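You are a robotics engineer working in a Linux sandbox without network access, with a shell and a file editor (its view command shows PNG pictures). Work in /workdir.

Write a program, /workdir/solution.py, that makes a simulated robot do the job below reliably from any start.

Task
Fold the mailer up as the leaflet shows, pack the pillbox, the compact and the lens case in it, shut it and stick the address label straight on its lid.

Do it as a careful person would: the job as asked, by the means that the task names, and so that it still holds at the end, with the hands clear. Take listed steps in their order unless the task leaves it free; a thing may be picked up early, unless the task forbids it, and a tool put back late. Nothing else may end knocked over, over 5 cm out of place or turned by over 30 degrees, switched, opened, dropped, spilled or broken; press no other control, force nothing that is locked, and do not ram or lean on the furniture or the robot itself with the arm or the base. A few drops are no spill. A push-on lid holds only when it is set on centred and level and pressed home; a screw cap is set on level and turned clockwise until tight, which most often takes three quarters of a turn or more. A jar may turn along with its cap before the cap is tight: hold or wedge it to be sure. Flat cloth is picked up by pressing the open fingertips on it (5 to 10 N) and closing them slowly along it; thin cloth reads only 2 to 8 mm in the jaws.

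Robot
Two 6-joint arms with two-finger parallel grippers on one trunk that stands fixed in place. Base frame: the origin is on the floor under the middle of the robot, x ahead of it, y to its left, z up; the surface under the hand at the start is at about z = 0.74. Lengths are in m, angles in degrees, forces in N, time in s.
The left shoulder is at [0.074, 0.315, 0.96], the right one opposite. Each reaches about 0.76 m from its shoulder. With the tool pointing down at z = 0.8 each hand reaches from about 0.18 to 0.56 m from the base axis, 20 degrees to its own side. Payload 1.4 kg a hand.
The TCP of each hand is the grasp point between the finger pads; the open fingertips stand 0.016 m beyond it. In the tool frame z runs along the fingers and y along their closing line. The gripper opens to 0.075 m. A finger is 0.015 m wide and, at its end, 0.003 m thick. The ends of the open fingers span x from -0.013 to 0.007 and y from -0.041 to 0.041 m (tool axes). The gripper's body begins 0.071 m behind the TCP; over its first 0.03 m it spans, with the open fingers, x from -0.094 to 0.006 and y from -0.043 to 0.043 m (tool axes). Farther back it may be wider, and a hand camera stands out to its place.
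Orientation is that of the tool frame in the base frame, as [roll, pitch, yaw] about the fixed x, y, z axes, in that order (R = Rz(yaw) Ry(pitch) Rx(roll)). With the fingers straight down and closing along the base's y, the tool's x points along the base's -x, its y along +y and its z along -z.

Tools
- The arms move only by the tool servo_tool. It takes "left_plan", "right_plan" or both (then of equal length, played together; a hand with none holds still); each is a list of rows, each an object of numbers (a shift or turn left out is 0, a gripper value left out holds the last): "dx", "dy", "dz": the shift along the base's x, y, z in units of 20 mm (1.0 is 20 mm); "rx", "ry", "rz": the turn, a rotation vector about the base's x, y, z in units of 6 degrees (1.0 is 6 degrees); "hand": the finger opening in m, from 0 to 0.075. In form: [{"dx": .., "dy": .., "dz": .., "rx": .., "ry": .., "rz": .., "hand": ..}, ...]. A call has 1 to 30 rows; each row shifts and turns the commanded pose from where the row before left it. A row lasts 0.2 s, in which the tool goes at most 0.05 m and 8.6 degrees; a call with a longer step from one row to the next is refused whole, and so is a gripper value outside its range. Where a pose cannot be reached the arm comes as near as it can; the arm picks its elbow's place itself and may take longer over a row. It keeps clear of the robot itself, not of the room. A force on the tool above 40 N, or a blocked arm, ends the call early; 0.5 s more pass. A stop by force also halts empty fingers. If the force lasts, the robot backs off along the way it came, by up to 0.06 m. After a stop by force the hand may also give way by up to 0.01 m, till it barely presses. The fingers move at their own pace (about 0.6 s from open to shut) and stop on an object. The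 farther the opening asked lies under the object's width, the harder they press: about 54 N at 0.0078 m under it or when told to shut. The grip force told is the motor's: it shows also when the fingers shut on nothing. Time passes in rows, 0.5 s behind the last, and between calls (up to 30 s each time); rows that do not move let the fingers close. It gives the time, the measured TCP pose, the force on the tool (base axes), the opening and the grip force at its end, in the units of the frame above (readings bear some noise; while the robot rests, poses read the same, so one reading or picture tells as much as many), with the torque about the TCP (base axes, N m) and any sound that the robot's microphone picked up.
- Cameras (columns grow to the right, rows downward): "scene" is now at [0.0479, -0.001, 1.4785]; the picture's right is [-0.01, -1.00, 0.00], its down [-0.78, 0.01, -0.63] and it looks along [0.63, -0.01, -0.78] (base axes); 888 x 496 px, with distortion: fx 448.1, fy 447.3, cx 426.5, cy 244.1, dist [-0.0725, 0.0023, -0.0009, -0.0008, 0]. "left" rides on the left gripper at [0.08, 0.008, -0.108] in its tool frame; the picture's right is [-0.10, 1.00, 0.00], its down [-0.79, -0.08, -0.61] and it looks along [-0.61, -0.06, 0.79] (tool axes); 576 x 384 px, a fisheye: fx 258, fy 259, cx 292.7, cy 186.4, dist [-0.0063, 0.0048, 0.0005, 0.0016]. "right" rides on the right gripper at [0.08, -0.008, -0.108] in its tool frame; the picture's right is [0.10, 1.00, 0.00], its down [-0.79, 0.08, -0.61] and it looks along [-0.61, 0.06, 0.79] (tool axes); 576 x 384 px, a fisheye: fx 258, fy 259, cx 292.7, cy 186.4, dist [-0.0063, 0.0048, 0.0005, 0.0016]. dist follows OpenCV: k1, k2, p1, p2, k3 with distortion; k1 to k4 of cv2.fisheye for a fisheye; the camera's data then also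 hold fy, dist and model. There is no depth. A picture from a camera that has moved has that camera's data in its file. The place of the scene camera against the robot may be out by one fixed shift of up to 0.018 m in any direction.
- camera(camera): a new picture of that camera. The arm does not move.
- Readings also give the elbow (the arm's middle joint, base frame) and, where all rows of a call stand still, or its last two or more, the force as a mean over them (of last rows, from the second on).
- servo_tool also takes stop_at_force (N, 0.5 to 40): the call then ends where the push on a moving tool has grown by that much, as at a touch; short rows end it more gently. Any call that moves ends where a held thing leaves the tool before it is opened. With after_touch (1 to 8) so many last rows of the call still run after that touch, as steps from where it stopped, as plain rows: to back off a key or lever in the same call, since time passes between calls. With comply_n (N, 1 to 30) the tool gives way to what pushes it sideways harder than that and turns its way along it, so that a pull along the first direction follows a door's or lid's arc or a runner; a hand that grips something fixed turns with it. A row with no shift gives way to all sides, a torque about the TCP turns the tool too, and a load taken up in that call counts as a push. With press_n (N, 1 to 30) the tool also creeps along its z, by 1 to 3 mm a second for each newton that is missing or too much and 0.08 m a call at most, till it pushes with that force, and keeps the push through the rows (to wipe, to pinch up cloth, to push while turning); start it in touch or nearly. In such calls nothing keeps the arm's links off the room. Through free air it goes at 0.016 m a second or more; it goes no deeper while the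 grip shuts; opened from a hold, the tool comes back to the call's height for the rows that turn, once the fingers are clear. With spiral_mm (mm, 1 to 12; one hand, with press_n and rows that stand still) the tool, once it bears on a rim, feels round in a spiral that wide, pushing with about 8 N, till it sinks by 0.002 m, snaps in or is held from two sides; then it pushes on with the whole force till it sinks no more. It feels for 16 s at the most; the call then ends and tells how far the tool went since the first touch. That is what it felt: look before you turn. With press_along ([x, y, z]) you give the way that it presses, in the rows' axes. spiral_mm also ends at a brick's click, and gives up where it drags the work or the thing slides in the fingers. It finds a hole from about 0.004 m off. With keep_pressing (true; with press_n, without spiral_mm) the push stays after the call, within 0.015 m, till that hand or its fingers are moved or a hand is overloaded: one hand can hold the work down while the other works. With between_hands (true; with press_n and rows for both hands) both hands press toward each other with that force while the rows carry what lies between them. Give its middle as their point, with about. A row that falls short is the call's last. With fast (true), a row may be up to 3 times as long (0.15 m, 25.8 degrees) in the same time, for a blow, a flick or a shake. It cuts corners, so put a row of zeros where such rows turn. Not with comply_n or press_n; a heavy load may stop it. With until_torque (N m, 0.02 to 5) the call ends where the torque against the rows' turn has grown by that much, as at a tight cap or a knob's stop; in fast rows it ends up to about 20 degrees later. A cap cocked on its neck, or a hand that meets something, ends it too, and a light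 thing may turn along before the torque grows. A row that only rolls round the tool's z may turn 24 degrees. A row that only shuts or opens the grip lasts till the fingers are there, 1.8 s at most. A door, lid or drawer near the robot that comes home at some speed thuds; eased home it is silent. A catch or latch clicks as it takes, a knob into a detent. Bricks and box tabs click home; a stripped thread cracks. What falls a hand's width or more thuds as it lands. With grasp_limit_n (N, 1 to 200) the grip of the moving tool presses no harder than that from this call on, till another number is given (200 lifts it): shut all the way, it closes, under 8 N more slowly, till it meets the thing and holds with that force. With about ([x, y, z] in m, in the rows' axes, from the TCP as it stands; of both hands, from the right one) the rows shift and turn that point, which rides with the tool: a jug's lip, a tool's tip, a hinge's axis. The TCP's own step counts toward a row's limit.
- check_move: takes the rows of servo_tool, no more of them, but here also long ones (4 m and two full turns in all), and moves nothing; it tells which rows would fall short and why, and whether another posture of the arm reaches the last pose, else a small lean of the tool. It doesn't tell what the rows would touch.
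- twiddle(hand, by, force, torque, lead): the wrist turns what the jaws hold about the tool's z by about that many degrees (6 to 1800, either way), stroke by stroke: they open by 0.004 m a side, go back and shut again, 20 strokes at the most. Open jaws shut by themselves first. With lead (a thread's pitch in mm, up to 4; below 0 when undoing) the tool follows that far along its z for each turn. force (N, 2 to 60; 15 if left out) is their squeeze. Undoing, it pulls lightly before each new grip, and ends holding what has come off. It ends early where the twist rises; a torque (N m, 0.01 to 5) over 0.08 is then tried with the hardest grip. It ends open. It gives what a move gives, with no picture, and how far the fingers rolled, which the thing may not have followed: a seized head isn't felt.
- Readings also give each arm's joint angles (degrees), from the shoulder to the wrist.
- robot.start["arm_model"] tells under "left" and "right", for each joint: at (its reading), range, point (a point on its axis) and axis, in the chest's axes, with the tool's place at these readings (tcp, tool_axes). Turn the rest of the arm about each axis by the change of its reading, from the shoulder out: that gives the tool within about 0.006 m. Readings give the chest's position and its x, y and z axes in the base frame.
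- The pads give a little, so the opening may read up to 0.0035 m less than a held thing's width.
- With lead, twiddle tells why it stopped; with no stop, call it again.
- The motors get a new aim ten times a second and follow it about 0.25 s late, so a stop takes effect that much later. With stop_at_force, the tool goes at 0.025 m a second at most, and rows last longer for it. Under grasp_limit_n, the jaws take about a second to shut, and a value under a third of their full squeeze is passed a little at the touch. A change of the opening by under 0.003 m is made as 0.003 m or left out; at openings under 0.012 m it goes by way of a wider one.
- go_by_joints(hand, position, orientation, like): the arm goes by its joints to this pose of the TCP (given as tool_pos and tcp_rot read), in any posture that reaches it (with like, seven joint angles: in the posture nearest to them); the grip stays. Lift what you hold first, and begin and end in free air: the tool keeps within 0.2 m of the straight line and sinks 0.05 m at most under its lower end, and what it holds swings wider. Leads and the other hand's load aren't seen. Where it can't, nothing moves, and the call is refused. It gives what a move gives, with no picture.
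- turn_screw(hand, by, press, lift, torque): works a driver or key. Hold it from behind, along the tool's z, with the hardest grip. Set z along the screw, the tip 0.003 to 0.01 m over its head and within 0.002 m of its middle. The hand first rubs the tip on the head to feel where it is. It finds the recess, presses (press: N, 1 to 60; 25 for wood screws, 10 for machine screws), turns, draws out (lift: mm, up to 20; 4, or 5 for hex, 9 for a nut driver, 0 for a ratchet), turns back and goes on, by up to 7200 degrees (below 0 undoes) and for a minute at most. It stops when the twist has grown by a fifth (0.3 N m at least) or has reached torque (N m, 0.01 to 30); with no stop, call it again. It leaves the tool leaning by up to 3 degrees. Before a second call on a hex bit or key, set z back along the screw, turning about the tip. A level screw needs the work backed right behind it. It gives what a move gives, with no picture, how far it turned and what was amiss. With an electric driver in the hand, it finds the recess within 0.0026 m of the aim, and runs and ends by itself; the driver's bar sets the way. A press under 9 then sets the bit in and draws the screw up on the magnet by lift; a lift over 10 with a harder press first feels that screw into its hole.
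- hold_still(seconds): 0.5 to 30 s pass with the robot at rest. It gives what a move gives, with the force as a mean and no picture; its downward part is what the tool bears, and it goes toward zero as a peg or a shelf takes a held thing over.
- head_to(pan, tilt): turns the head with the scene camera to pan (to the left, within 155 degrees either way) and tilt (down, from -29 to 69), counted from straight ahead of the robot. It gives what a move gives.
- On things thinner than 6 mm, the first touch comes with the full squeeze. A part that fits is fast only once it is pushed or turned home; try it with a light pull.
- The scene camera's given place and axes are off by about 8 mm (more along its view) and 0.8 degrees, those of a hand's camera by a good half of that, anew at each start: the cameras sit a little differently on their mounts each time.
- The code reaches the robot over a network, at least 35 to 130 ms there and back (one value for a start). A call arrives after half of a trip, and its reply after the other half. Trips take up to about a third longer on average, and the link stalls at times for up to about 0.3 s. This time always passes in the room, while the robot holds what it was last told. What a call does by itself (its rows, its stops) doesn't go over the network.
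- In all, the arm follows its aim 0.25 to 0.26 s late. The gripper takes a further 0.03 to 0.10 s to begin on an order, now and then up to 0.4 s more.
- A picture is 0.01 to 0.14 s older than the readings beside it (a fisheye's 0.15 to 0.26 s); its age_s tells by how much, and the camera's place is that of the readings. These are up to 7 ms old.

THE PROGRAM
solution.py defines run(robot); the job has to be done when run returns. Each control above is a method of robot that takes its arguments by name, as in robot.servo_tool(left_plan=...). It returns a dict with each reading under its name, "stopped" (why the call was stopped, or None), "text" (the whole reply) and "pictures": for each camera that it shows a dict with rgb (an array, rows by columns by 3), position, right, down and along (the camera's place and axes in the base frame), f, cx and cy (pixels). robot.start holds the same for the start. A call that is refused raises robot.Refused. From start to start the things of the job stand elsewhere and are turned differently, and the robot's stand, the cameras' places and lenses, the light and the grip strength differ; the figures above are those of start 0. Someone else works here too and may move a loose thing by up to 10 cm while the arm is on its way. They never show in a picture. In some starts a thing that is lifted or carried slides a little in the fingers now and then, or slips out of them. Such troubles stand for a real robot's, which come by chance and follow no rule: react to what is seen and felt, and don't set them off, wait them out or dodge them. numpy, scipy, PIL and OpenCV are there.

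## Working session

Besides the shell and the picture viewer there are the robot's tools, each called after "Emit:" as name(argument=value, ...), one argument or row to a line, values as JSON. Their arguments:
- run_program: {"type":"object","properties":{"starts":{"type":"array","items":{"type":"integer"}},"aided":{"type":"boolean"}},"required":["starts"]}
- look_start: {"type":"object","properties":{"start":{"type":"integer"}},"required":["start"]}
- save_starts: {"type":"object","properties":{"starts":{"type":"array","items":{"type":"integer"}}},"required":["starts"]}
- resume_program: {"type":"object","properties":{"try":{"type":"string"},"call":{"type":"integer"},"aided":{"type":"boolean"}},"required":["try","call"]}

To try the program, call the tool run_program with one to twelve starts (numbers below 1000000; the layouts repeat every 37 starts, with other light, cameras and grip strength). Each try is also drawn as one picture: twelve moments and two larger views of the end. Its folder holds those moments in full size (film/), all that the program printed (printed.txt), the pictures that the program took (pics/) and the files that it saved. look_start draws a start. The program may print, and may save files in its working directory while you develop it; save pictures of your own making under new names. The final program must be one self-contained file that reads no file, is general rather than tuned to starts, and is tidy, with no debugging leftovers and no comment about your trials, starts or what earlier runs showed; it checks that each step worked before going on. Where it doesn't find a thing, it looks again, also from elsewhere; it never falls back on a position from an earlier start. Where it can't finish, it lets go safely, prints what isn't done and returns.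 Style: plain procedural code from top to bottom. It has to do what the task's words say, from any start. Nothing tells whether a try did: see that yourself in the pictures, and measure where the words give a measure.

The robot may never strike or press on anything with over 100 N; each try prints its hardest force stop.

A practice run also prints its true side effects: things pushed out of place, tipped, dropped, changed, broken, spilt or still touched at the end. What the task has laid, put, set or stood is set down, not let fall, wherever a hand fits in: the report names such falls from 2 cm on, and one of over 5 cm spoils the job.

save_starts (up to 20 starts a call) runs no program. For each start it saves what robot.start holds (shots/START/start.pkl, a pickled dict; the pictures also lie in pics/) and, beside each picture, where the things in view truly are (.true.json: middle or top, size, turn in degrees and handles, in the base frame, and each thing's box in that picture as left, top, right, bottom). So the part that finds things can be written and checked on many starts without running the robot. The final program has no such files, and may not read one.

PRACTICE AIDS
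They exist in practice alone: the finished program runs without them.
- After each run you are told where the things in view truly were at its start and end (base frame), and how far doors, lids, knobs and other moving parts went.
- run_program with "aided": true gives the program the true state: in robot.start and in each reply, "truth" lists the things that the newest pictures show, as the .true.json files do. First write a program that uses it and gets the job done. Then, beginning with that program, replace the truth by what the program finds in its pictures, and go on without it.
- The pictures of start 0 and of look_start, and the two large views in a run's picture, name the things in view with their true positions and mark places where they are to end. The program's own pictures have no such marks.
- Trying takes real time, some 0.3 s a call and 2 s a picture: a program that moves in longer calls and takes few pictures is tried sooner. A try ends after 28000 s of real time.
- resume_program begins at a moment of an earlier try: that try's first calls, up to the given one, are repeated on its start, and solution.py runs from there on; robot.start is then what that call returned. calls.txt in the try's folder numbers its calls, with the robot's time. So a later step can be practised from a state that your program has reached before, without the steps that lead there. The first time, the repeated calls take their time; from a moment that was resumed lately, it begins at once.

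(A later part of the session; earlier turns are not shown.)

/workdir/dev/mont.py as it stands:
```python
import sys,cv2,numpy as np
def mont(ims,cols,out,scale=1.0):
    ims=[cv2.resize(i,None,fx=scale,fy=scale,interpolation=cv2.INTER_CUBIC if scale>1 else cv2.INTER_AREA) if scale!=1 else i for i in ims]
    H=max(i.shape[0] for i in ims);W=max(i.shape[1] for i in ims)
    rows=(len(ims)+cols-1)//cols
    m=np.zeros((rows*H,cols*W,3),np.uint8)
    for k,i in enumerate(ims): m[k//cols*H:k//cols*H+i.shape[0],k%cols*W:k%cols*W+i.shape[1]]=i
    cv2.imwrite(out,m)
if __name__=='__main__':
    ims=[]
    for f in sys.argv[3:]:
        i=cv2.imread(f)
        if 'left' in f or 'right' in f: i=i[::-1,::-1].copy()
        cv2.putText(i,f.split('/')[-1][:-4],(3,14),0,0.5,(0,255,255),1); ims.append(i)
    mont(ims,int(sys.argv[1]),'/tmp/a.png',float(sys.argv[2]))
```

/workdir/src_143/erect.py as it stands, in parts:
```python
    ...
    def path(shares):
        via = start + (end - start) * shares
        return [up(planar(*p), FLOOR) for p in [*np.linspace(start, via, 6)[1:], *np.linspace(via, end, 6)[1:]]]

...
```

```bash
cd /workdir && python3 - <<'E'
import sys,cv2
sys.path.append('dev')
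from mont import mont
ims=[]
for s,n in [(1236,642),(1240,625),(1235,719),(1236,779),(1236,725),(1240,732)]:
    i=cv2.imread('runs/143_start%d/pics/%d_scene.png'%(s,n))[200:360,320:540].copy()
    i=cv2.resize(i,None,fx=3,fy=3,interpolation=cv2.INTER_CUBIC)
    cv2.putText(i,'%d %d'%(s,n),(3,16),0,0.6,(0,255,255),1);ims.append(i)
mont(ims,3,'/tmp/b.png',1.0)
E
cat dev/around.py
```

```text
# python3 dev/around.py TRY:CALL ... : pictures before and after a call
import sys,glob,cv2,os
sys.path.append('/workdir/dev')
from mont import mont
ims=[]
for a in sys.argv[1:]:
    t,c=a.split(':');c=int(c)
    L=[l.split() for l in open('/workdir/runs/%s/calls.txt'%t) if l.split() and l.split()[0].isdigit()]
    cams=[int(l[0]) for l in L if l[3]=='camera']
    fs=sorted(glob.glob('/workdir/runs/%s/pics/*.png'%t),key=lambda f:int(os.path.basename(f).split('_')[0]))
    fs=fs[len(fs)-len(cams):]
    k=sum(x<c for x in cams)
    print(t,' '.join('%s:%s%.1f'%(l[0],l[3][0],float(l[1])-float(p[1])) for p,l in zip(L[c-26:c],L[c-25:c])))
    for f,n in list(zip(fs,cams))[k-3:k+1]:
        i=cv2.imread(f)
        if 'scene' in f: i=i[130:400,130:535]
        i=cv2.resize(i,(405,270))
        cv2.putText(i,'%s call %d'%(t,n),(3,16),0,0.55,(0,255,255),1);ims.append(i)
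mont(ims,4,'/tmp/a.png',1.0)
```

View /tmp/b.png

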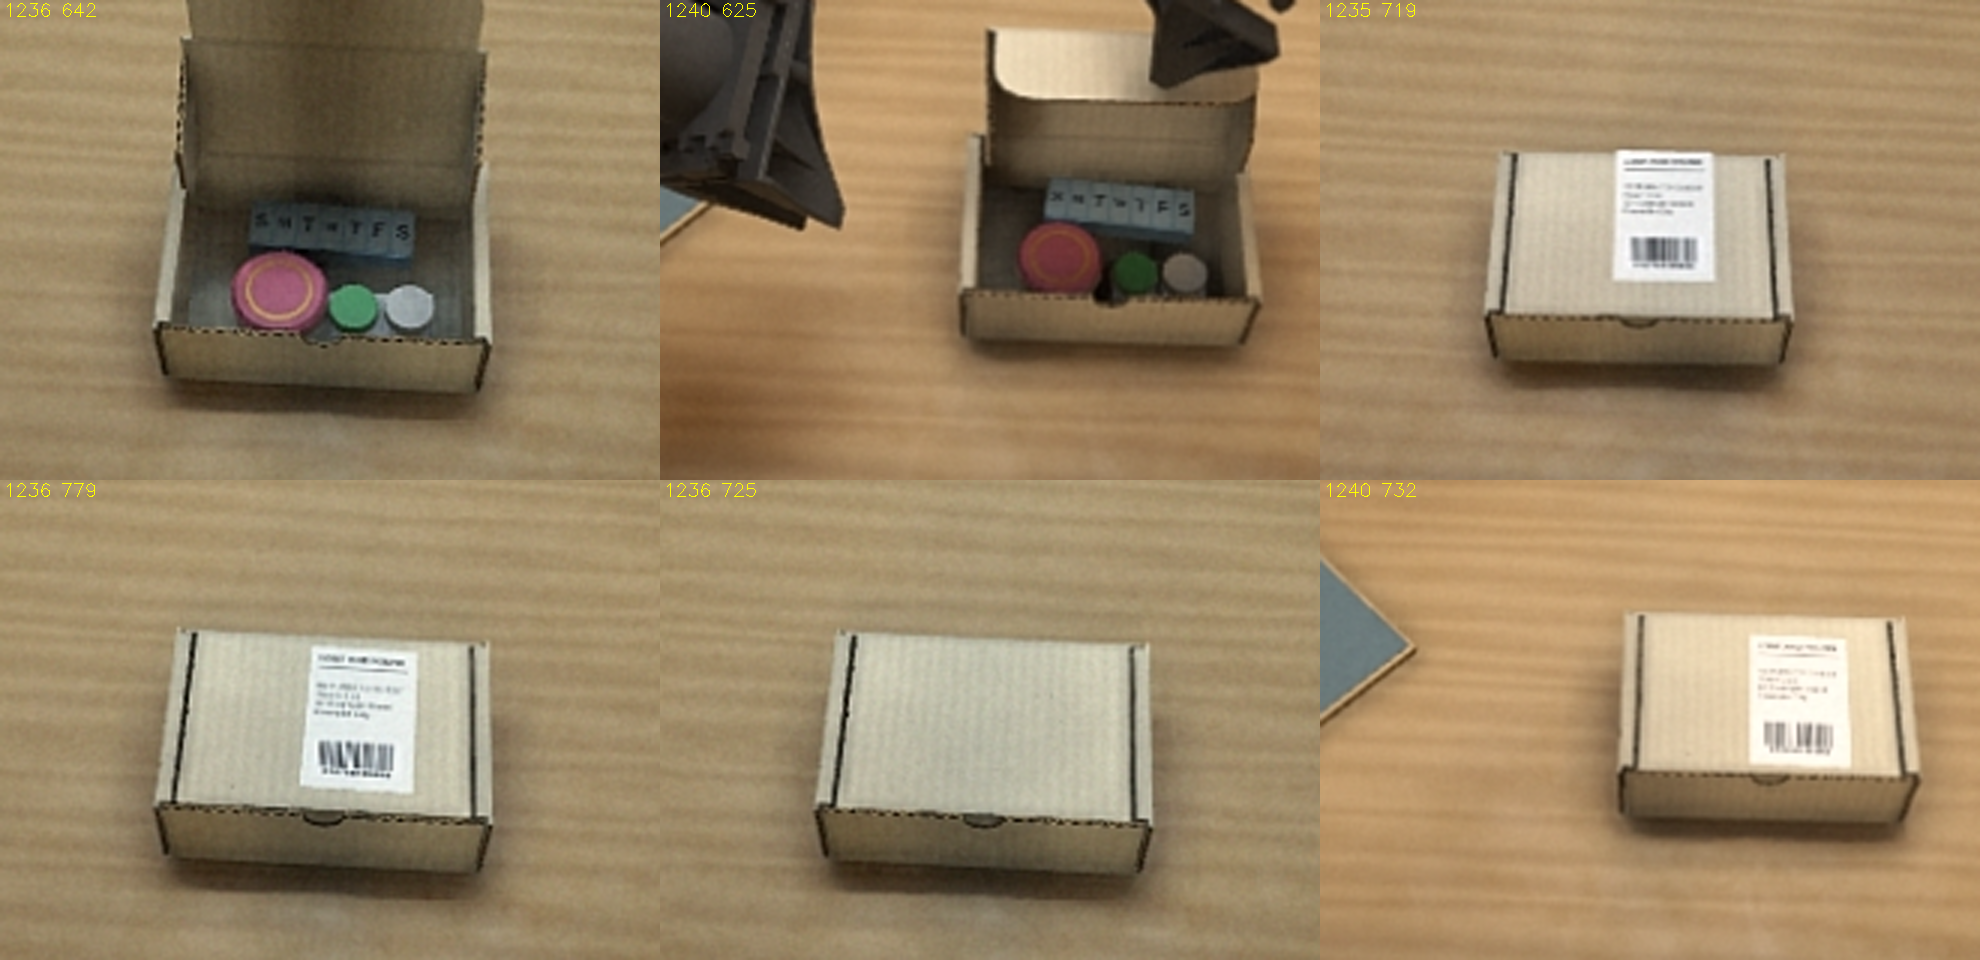

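View /workdir/runs/143_start1236/film.png

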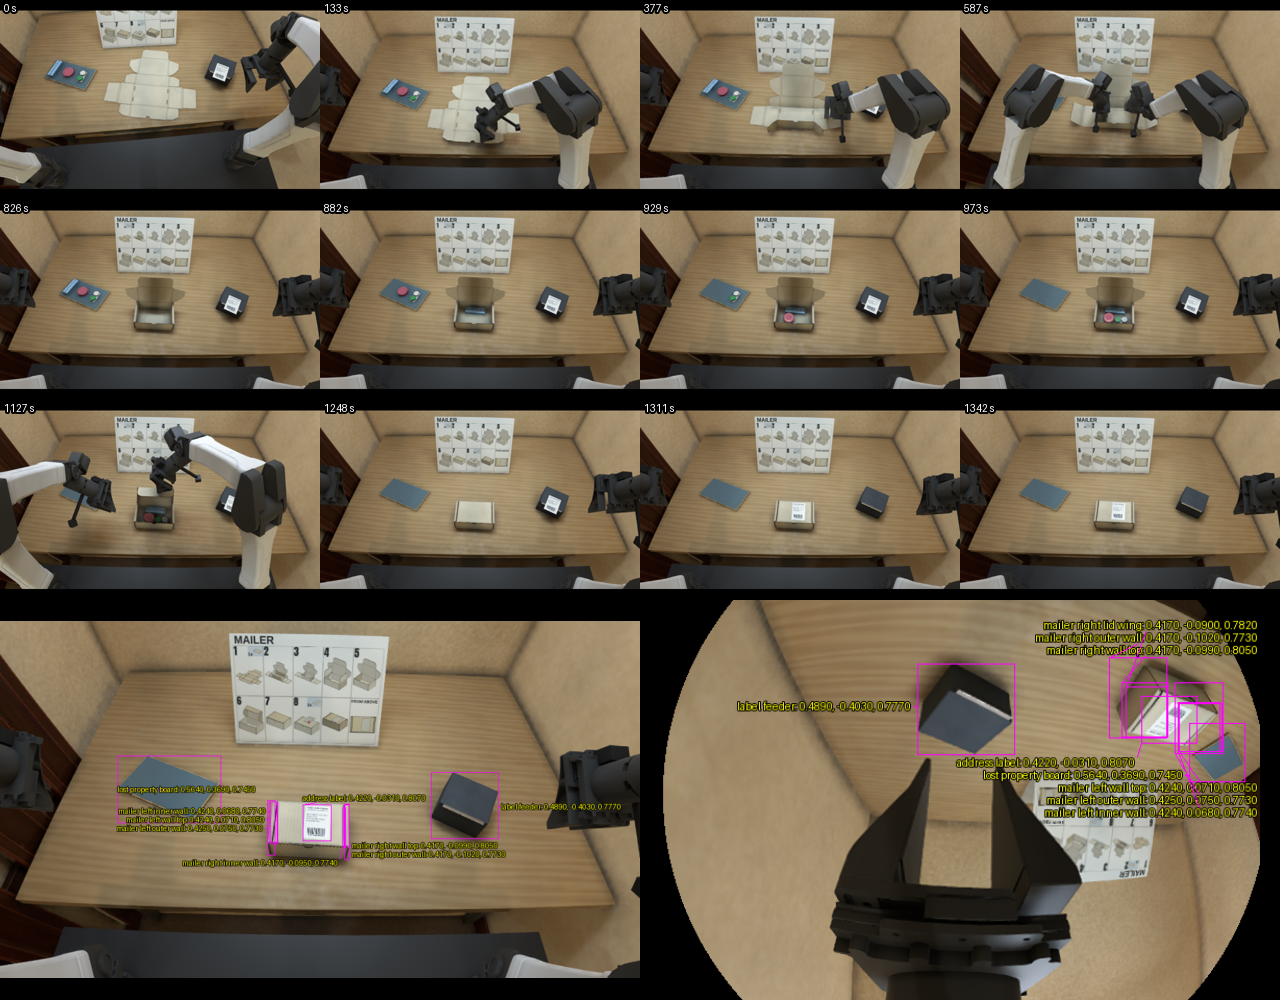

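View /workdir/runs/143_start1235/film.png

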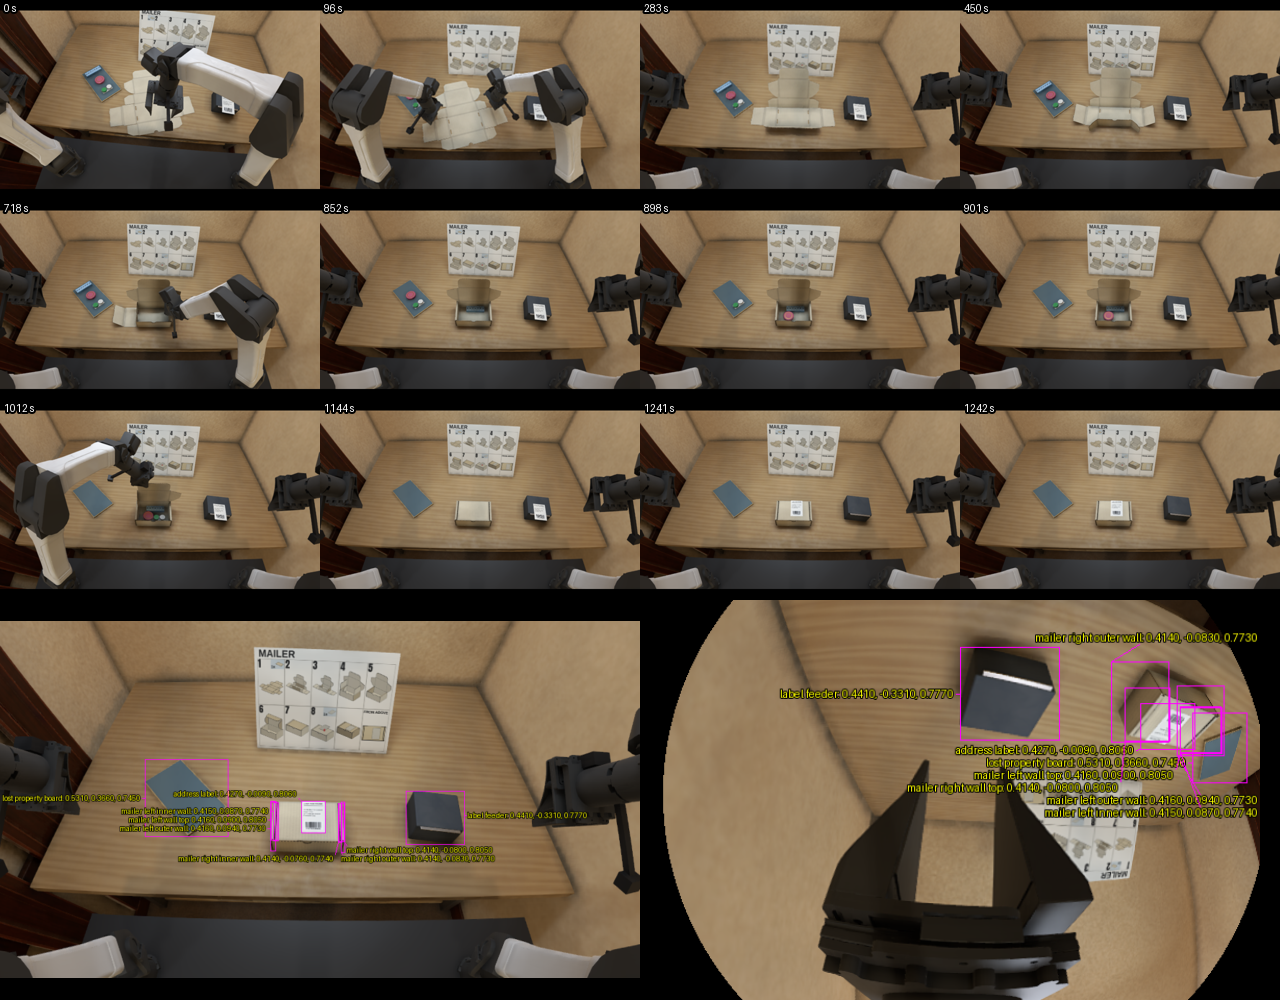

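```bash
cd /workdir && grep -n -i -E "^(LABEL|[A-Z_, ]+) *=" solution.py | head -40; python3 dev/around.py 143_start1242:162 143_start1242:473 143_start1232:378 143_start1236:657; python3 - <<'E'
import sys,cv2,glob,os
sys.path.append('dev')
from mont import mont
for s in (1232,1238,1241,1242,1233):
    fs=sorted(glob.glob('runs/143_start%d/pics/*.png'%s),key=lambda f:int(os.path.basename(f).split('_')[0]))
    print(s,' '.join(os.path.basename(f).split('_')[0]+os.path.basename(f).split('_')[1][0] for f in fs))
i=cv2.imread('runs/143_start1235/pics/719_scene.png')
for x in (400,410,425,435,445,458,464):
    print(x,[int(v) for v in i[246:256,x,0]])
E
```

```text
17:TABLE = 0.74
18:SIDE = {'left': 1.0, 'right': -1.0}
19:Q_LOW = np.radians([-148, -88, 2, -88, -88, -118])
20:Q_HIGH = np.radians([148, 118, 175, 88, 88, 118])
24:    c, s = math.cos(a), math.sin(a)
29:    c, s = math.cos(a), math.sin(a)
34:    c, s = math.cos(a), math.sin(a)
39:    T = np.eye(4)
63:    v = np.asarray(v, float)
69:    out = []
70:    T = frame(None, (0.06, 0.3 * SIDE[hand], 0.96))
71:    steps = ((rz, (0, 0, 0)), (ry, (0.02, 0, 0)), (ry, (0, 0, 0.264)), (ry, (-0.06, 0, 0.245)),
74:        T = T @ frame(turn(a), shift)
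86:    R = T[:3, :3]
87:    w = T[:3, 3] - R @ (0.044, 0, 0.1663) - (0.06, 0.3 * SIDE[hand], 0.96)
89:    M = rz(-q1) @ R
91:    pitch = math.atan2(M[0, 2], M[2, 2])
95:    r = math.hypot(w[0], w[1]) - 0.02 - 0.074 * math.sin(pitch)
96:    z = w[2] - 0.074 * math.cos(pitch)
97:    a, b, bend = 0.264, math.hypot(0.06, 0.245), math.atan2(0.06, 0.245)
98:    c = (r * r + z * z - a * a - b * b) / (2 * a * b)
99:    e = math.acos(max(-1.0, min(1.0, c)))
102:    q = np.array([q1, q2, q3, pitch - q2 - q3, q5, q6])
103:    margin = min(np.min(q - Q_LOW), np.min(Q_HIGH - q), e - 0.2 if c < 1 else -0.2 - 3 * (c - 1))
108:    R = Rot.from_euler('xyz', reply[hand + '_tcp_rot'], degrees=True).as_matrix()
113:    R = rotmat(rotvec(B[:3, :3] @ A[:3, :3].T) * s) @ A[:3, :3]
118:    d = (B[:3, 3] - A[:3, 3]) / 0.02
119:    w = np.degrees(rotvec(B[:3, :3] @ A[:3, :3].T)) / 6
126:    R = rz(math.radians(heading)) @ rx(math.radians(180 + roll)) @ ry(-math.radians(pitch))
147:    R = np.array([pic['right'], pic['down'], pic['along']], float).T
148:    u, _, vt = np.linalg.svd(R)
154:    P = np.asarray(P, float)
155:    k = pic['dist']
157:        r = np.hypot(P[..., 0], P[..., 1]) + 1e-9
158:        t = np.arctan2(r, P[..., 2])
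160:        d = t * (1 + t2 * (k[0] + t2 * (k[1] + t2 * (k[2] + t2 * k[3])))) / r
161:        x, y = P[..., 0] * d, P[..., 1] * d
163:        z = np.maximum(P[..., 2], 1e-3)
164:        a, b = P[..., 0] / z, P[..., 1] / z
166:        d = 1 + r2 * (k[0] + r2 * (k[1] + r2 * k[4]))
143_start1242 138:s1.0 139:s1.1 140:s1.0 141:s1.2 142:s2.0 143:s1.7 144:s1.6 145:s1.9 146:s1.6 147:s1.7 148:s1.0 149:s1.0 150:h4.7 151:s2.8 152:s1.9 153:s4.0 154:s2.9 155:s3.2 156:c0.2 157:c1.2 158:s2.1 159:s1.4 160:s0.9 161:s1.4 162:g0.9
143_start1242 449:s1.6 450:s1.4 451:s1.5 452:s1.5 453:s1.4 454:s1.5 455:s2.1 456:s1.2 457:s0.9 458:s1.8 459:s1.5 460:s1.2 461:s2.5 462:s1.4 463:s1.5 464:s2.8 465:s3.3 466:s2.3 467:s2.0 468:s2.1 469:s1.4 470:s1.5 471:s1.8 472:s3.1 473:g0.8
143_start1232 354:s1.6 355:s1.4 356:s2.4 357:s1.0 358:s1.0 359:s0.7 360:s1.4 361:s1.3 362:s1.2 363:s1.7 364:s1.0 365:s1.9 366:s2.5 367:s1.6 368:s1.4 369:s3.0 370:s3.2 371:s2.1 372:s1.8 373:s1.9 374:s1.6 375:s1.3 376:s1.6 377:s2.9 378:g0.8
143_start1236 633:s1.1 634:s1.0 635:s1.2 636:s1.4 637:s1.4 638:s1.7 639:s1.6 640:s1.4 641:s2.3 642:s1.8 643:s1.4 644:s1.0 645:s2.1 646:s1.8 647:h12.6 648:s1.2 649:s3.6 650:s1.5 651:s3.6 652:c0.1 653:s5.0 654:s1.4 655:s0.8 656:s1.4 657:g0.9
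1232 000s 000l 000r 003s 007l 011l 014l 017l 020l 024l 028l 034r 038r 041r 045r 048r 052r 056r 061s 062s 063s 074s 077s 105s 107s 121s 134s 139s 172s 173s 178s 185s 208s 234s 249s 271s 286s 323s 360s 368s 419s 428s 475s 477s 478s 479s 483l 494s 509s 510s 512s 513s 514s 518l 525s 539s 540s 542s 543s 544s 548l 567s 568s 569s 573l 583s 597s 598s 610s 631s 642s 663s 675s 688s 716s 718s 723r 732r 733s 753s 754s 771s 772s
1238 000s 000l 000r 003s 007l 011l 014l 017l 021l 025l 029l 037r 040r 043r 045r 049r 053r 057r 062s 063s 064s 075s 078s 105s 107s 122s 134s 139s 172s 173s 178s 185s 207s 233s 246s 272s 287s 323s 357s 365s 405s 414s 462s 464s 465s 466s 470l 490s 491s 492s 494l 504s 519s 520s 522s 523s 524s 528l 536s 550s 551s 553s 554s 555s 558l 569s 583s 584s 596s 617s 626s 644s 654s 669s 696s 698s 711s 712r 723r 724s 743s 744s 761s 762s
1241 000s 000l 000r 003s 008l 011l 013l 016l 019l 023l 027l 033r 037r 040r 044r 047r 050r 052r 057s 058s 059s 071s 074s 103s 105s 119s 132s 137s 168s 169s 174s 181s 204s 227s 242s 266s 281s 319s 357s 365s 405s 414s 468s 470s 471s 472s 476l 483s 498s 499s 501s 502s 503s 507l 514s 528s 529s 531s 532s 533s 536l 553s 554s 555s 557l 567s 581s 582s 594s 615s 627s 645s 657s 668s 693s 695s 700r 710r 711s 731s 732s 734r 752s 753s 755r
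1242 000s 000l 000r 003s 007l 011l 013l 016l 019l 023l 027l 035r 038r 041r 043r 047r 051r 055r 060s 061s 062s 073s 076s 103s 105s 121s 123s 138s 147s 152s 184s 185s 199s 201s 215s 223s 228s 234s 255s 281s 296s 320s 334s 370s 406s 414s 455s 464s 513s 515s 516s 517s 521l 532s 547s 548s 550s 551s 552s 556l 566s 580s 581s 583s 584s 585s 588l 598s 612s 613s 625s 646s 655s 673s 685s 700s 724s 726s 740s 741r 752r 753s 774s 775s 792s 793s
1233 000s 000l 000r 003s 008l 012l 015l 018l 021l 025l 029l 037r 040r 043r 045r 049r 053r 056r 061s 062s 063s 074s 084s 087s 109s 117s 122s 155s 156s 161s 168s 191s 213s 228s 252s 267s 303s 341s 349s 387s 395s 444s 446s 447s 448s 452l 460s 475s 476s 478s 479s 480s 482l 492s 506s 507s 509s 510s 511s 514l 524s 537s 538s 550s 571s 583s 604s 614s 628s 654s 656s 660r 669r 670s 690s 691s 708s 709s
400 [113, 112, 106, 104, 119, 156, 173, 179, 181, 180]
410 [117, 112, 103, 103, 114, 155, 174, 182, 183, 180]
425 [110, 112, 106, 100, 202, 248, 251, 158, 175, 250]
435 [117, 117, 110, 103, 170, 239, 244, 159, 171, 251]
445 [110, 111, 110, 106, 140, 236, 246, 161, 148, 244]
458 [106, 111, 110, 100, 96, 114, 156, 170, 179, 180]
464 [111, 113, 110, 101, 96, 105, 151, 164, 174, 176]
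```

View /tmp/a.png

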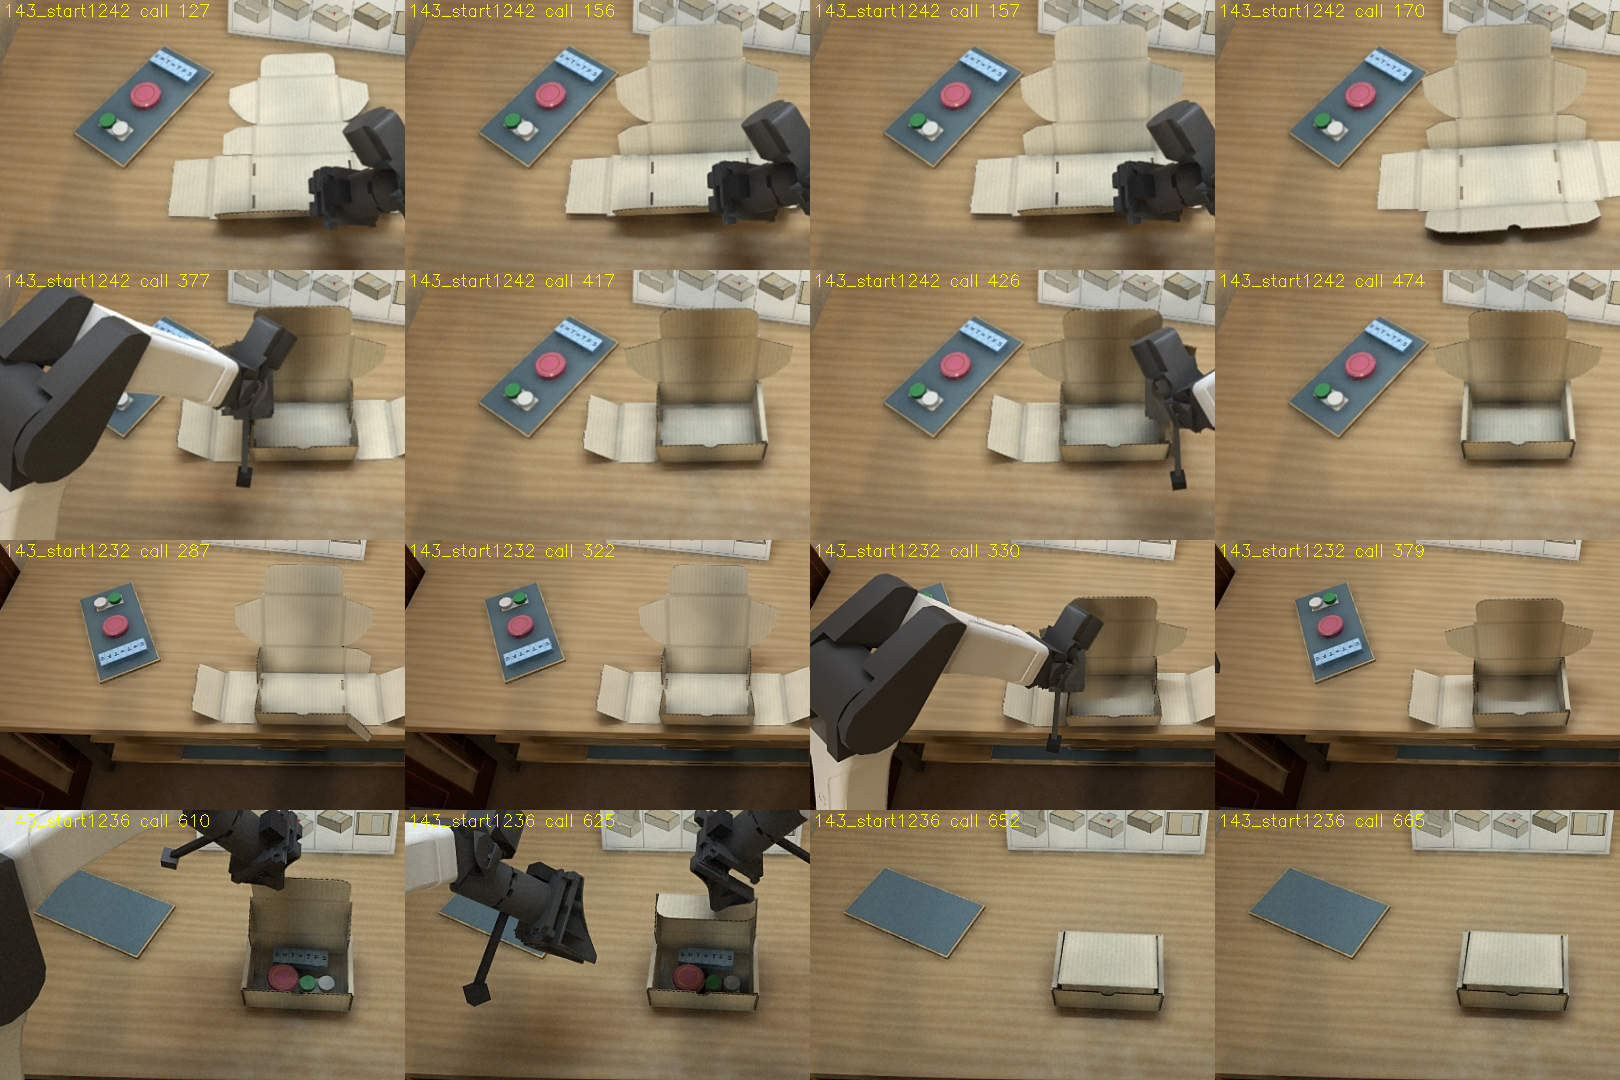

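```bash
cd /workdir && python3 - <<'E'
import sys,cv2
sys.path.append('dev')
from mont import mont
ims=[]
for s,L in [(1232,['544_scene','548_left','567_scene','573_left']),(1238,['466_scene','470_left','490_scene','494_left']),(1241,['533_scene','536_left','553_scene','557_left'])]:
  for n in L:
    i=cv2.imread('runs/143_start%d/pics/%s.png'%(s,n))
    if 'scene' in n: i=i[130:400,130:535]
    i=cv2.resize(i,(480,320))
    cv2.putText(i,'%d %s'%(s,n),(3,16),0,0.6,(0,255,255),1);ims.append(i)
mont(ims,4,'/tmp/b.png',1.0)
E
python3 -m py_compile solution.py && cmp solution.py runs/143_start1243/solution.py && echo "solution.py is the tried one"
```

```text
solution.py is the tried one
```

View /tmp/b.png

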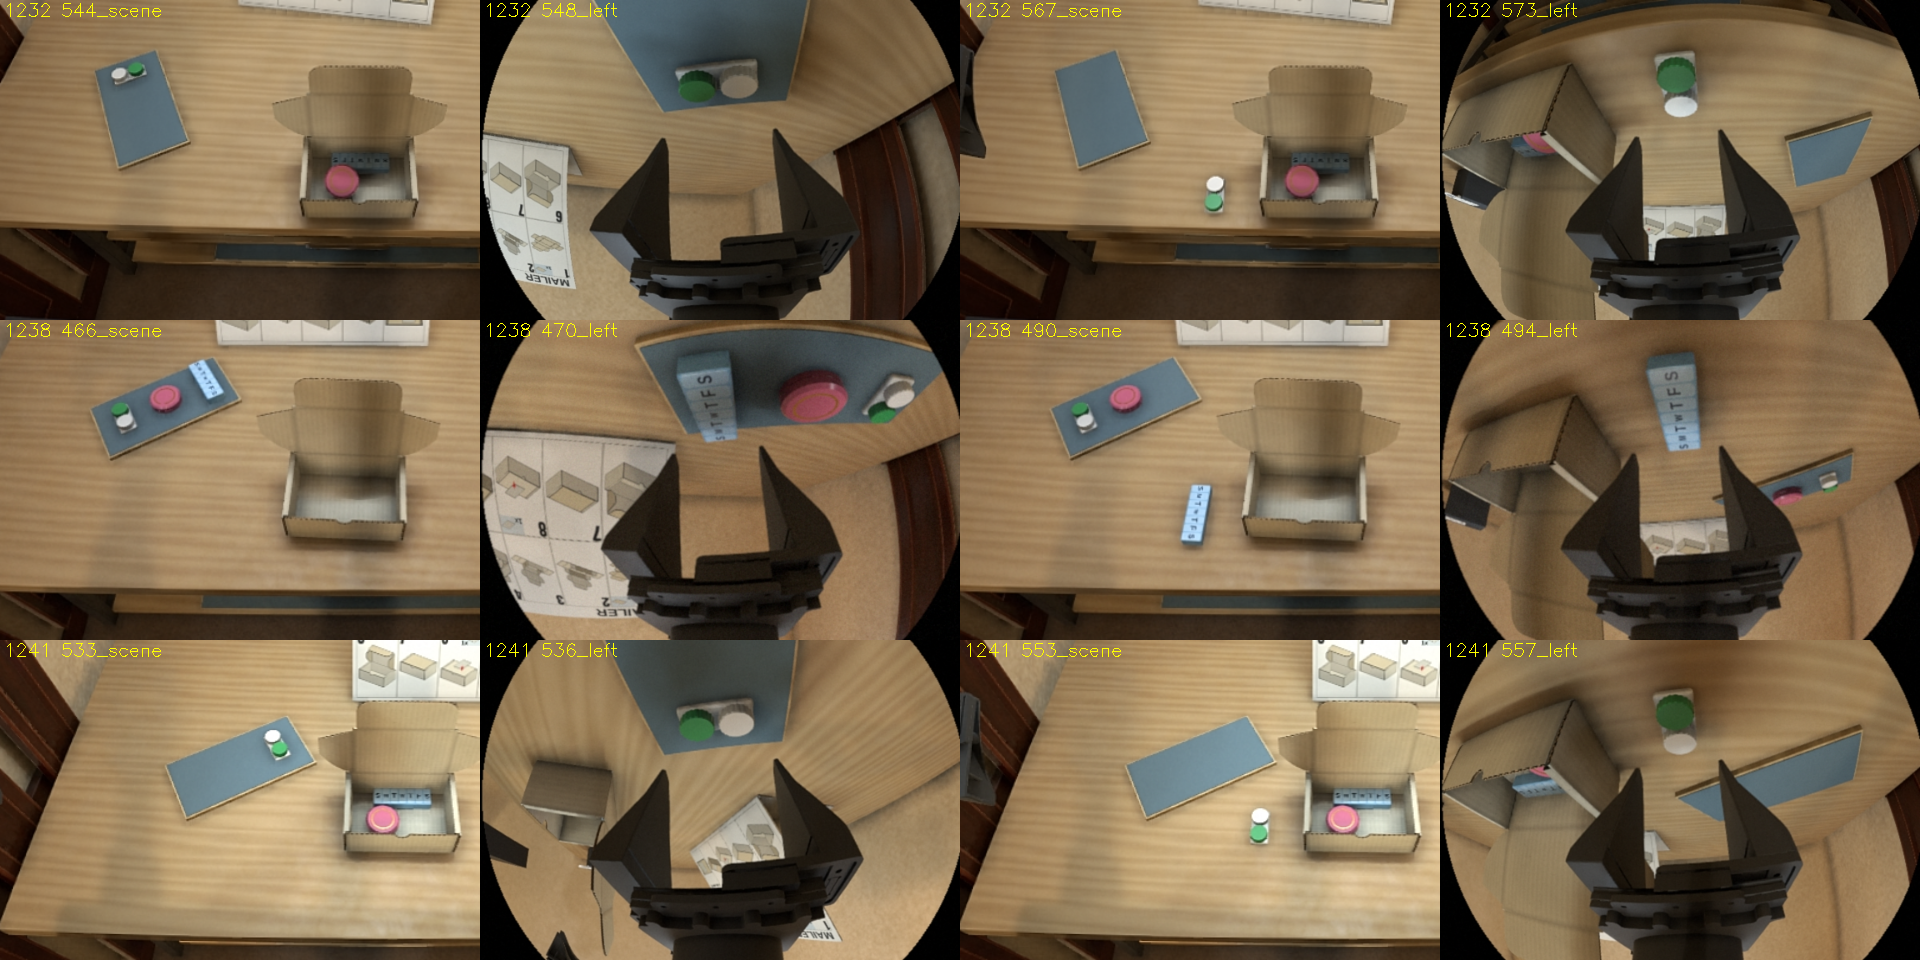

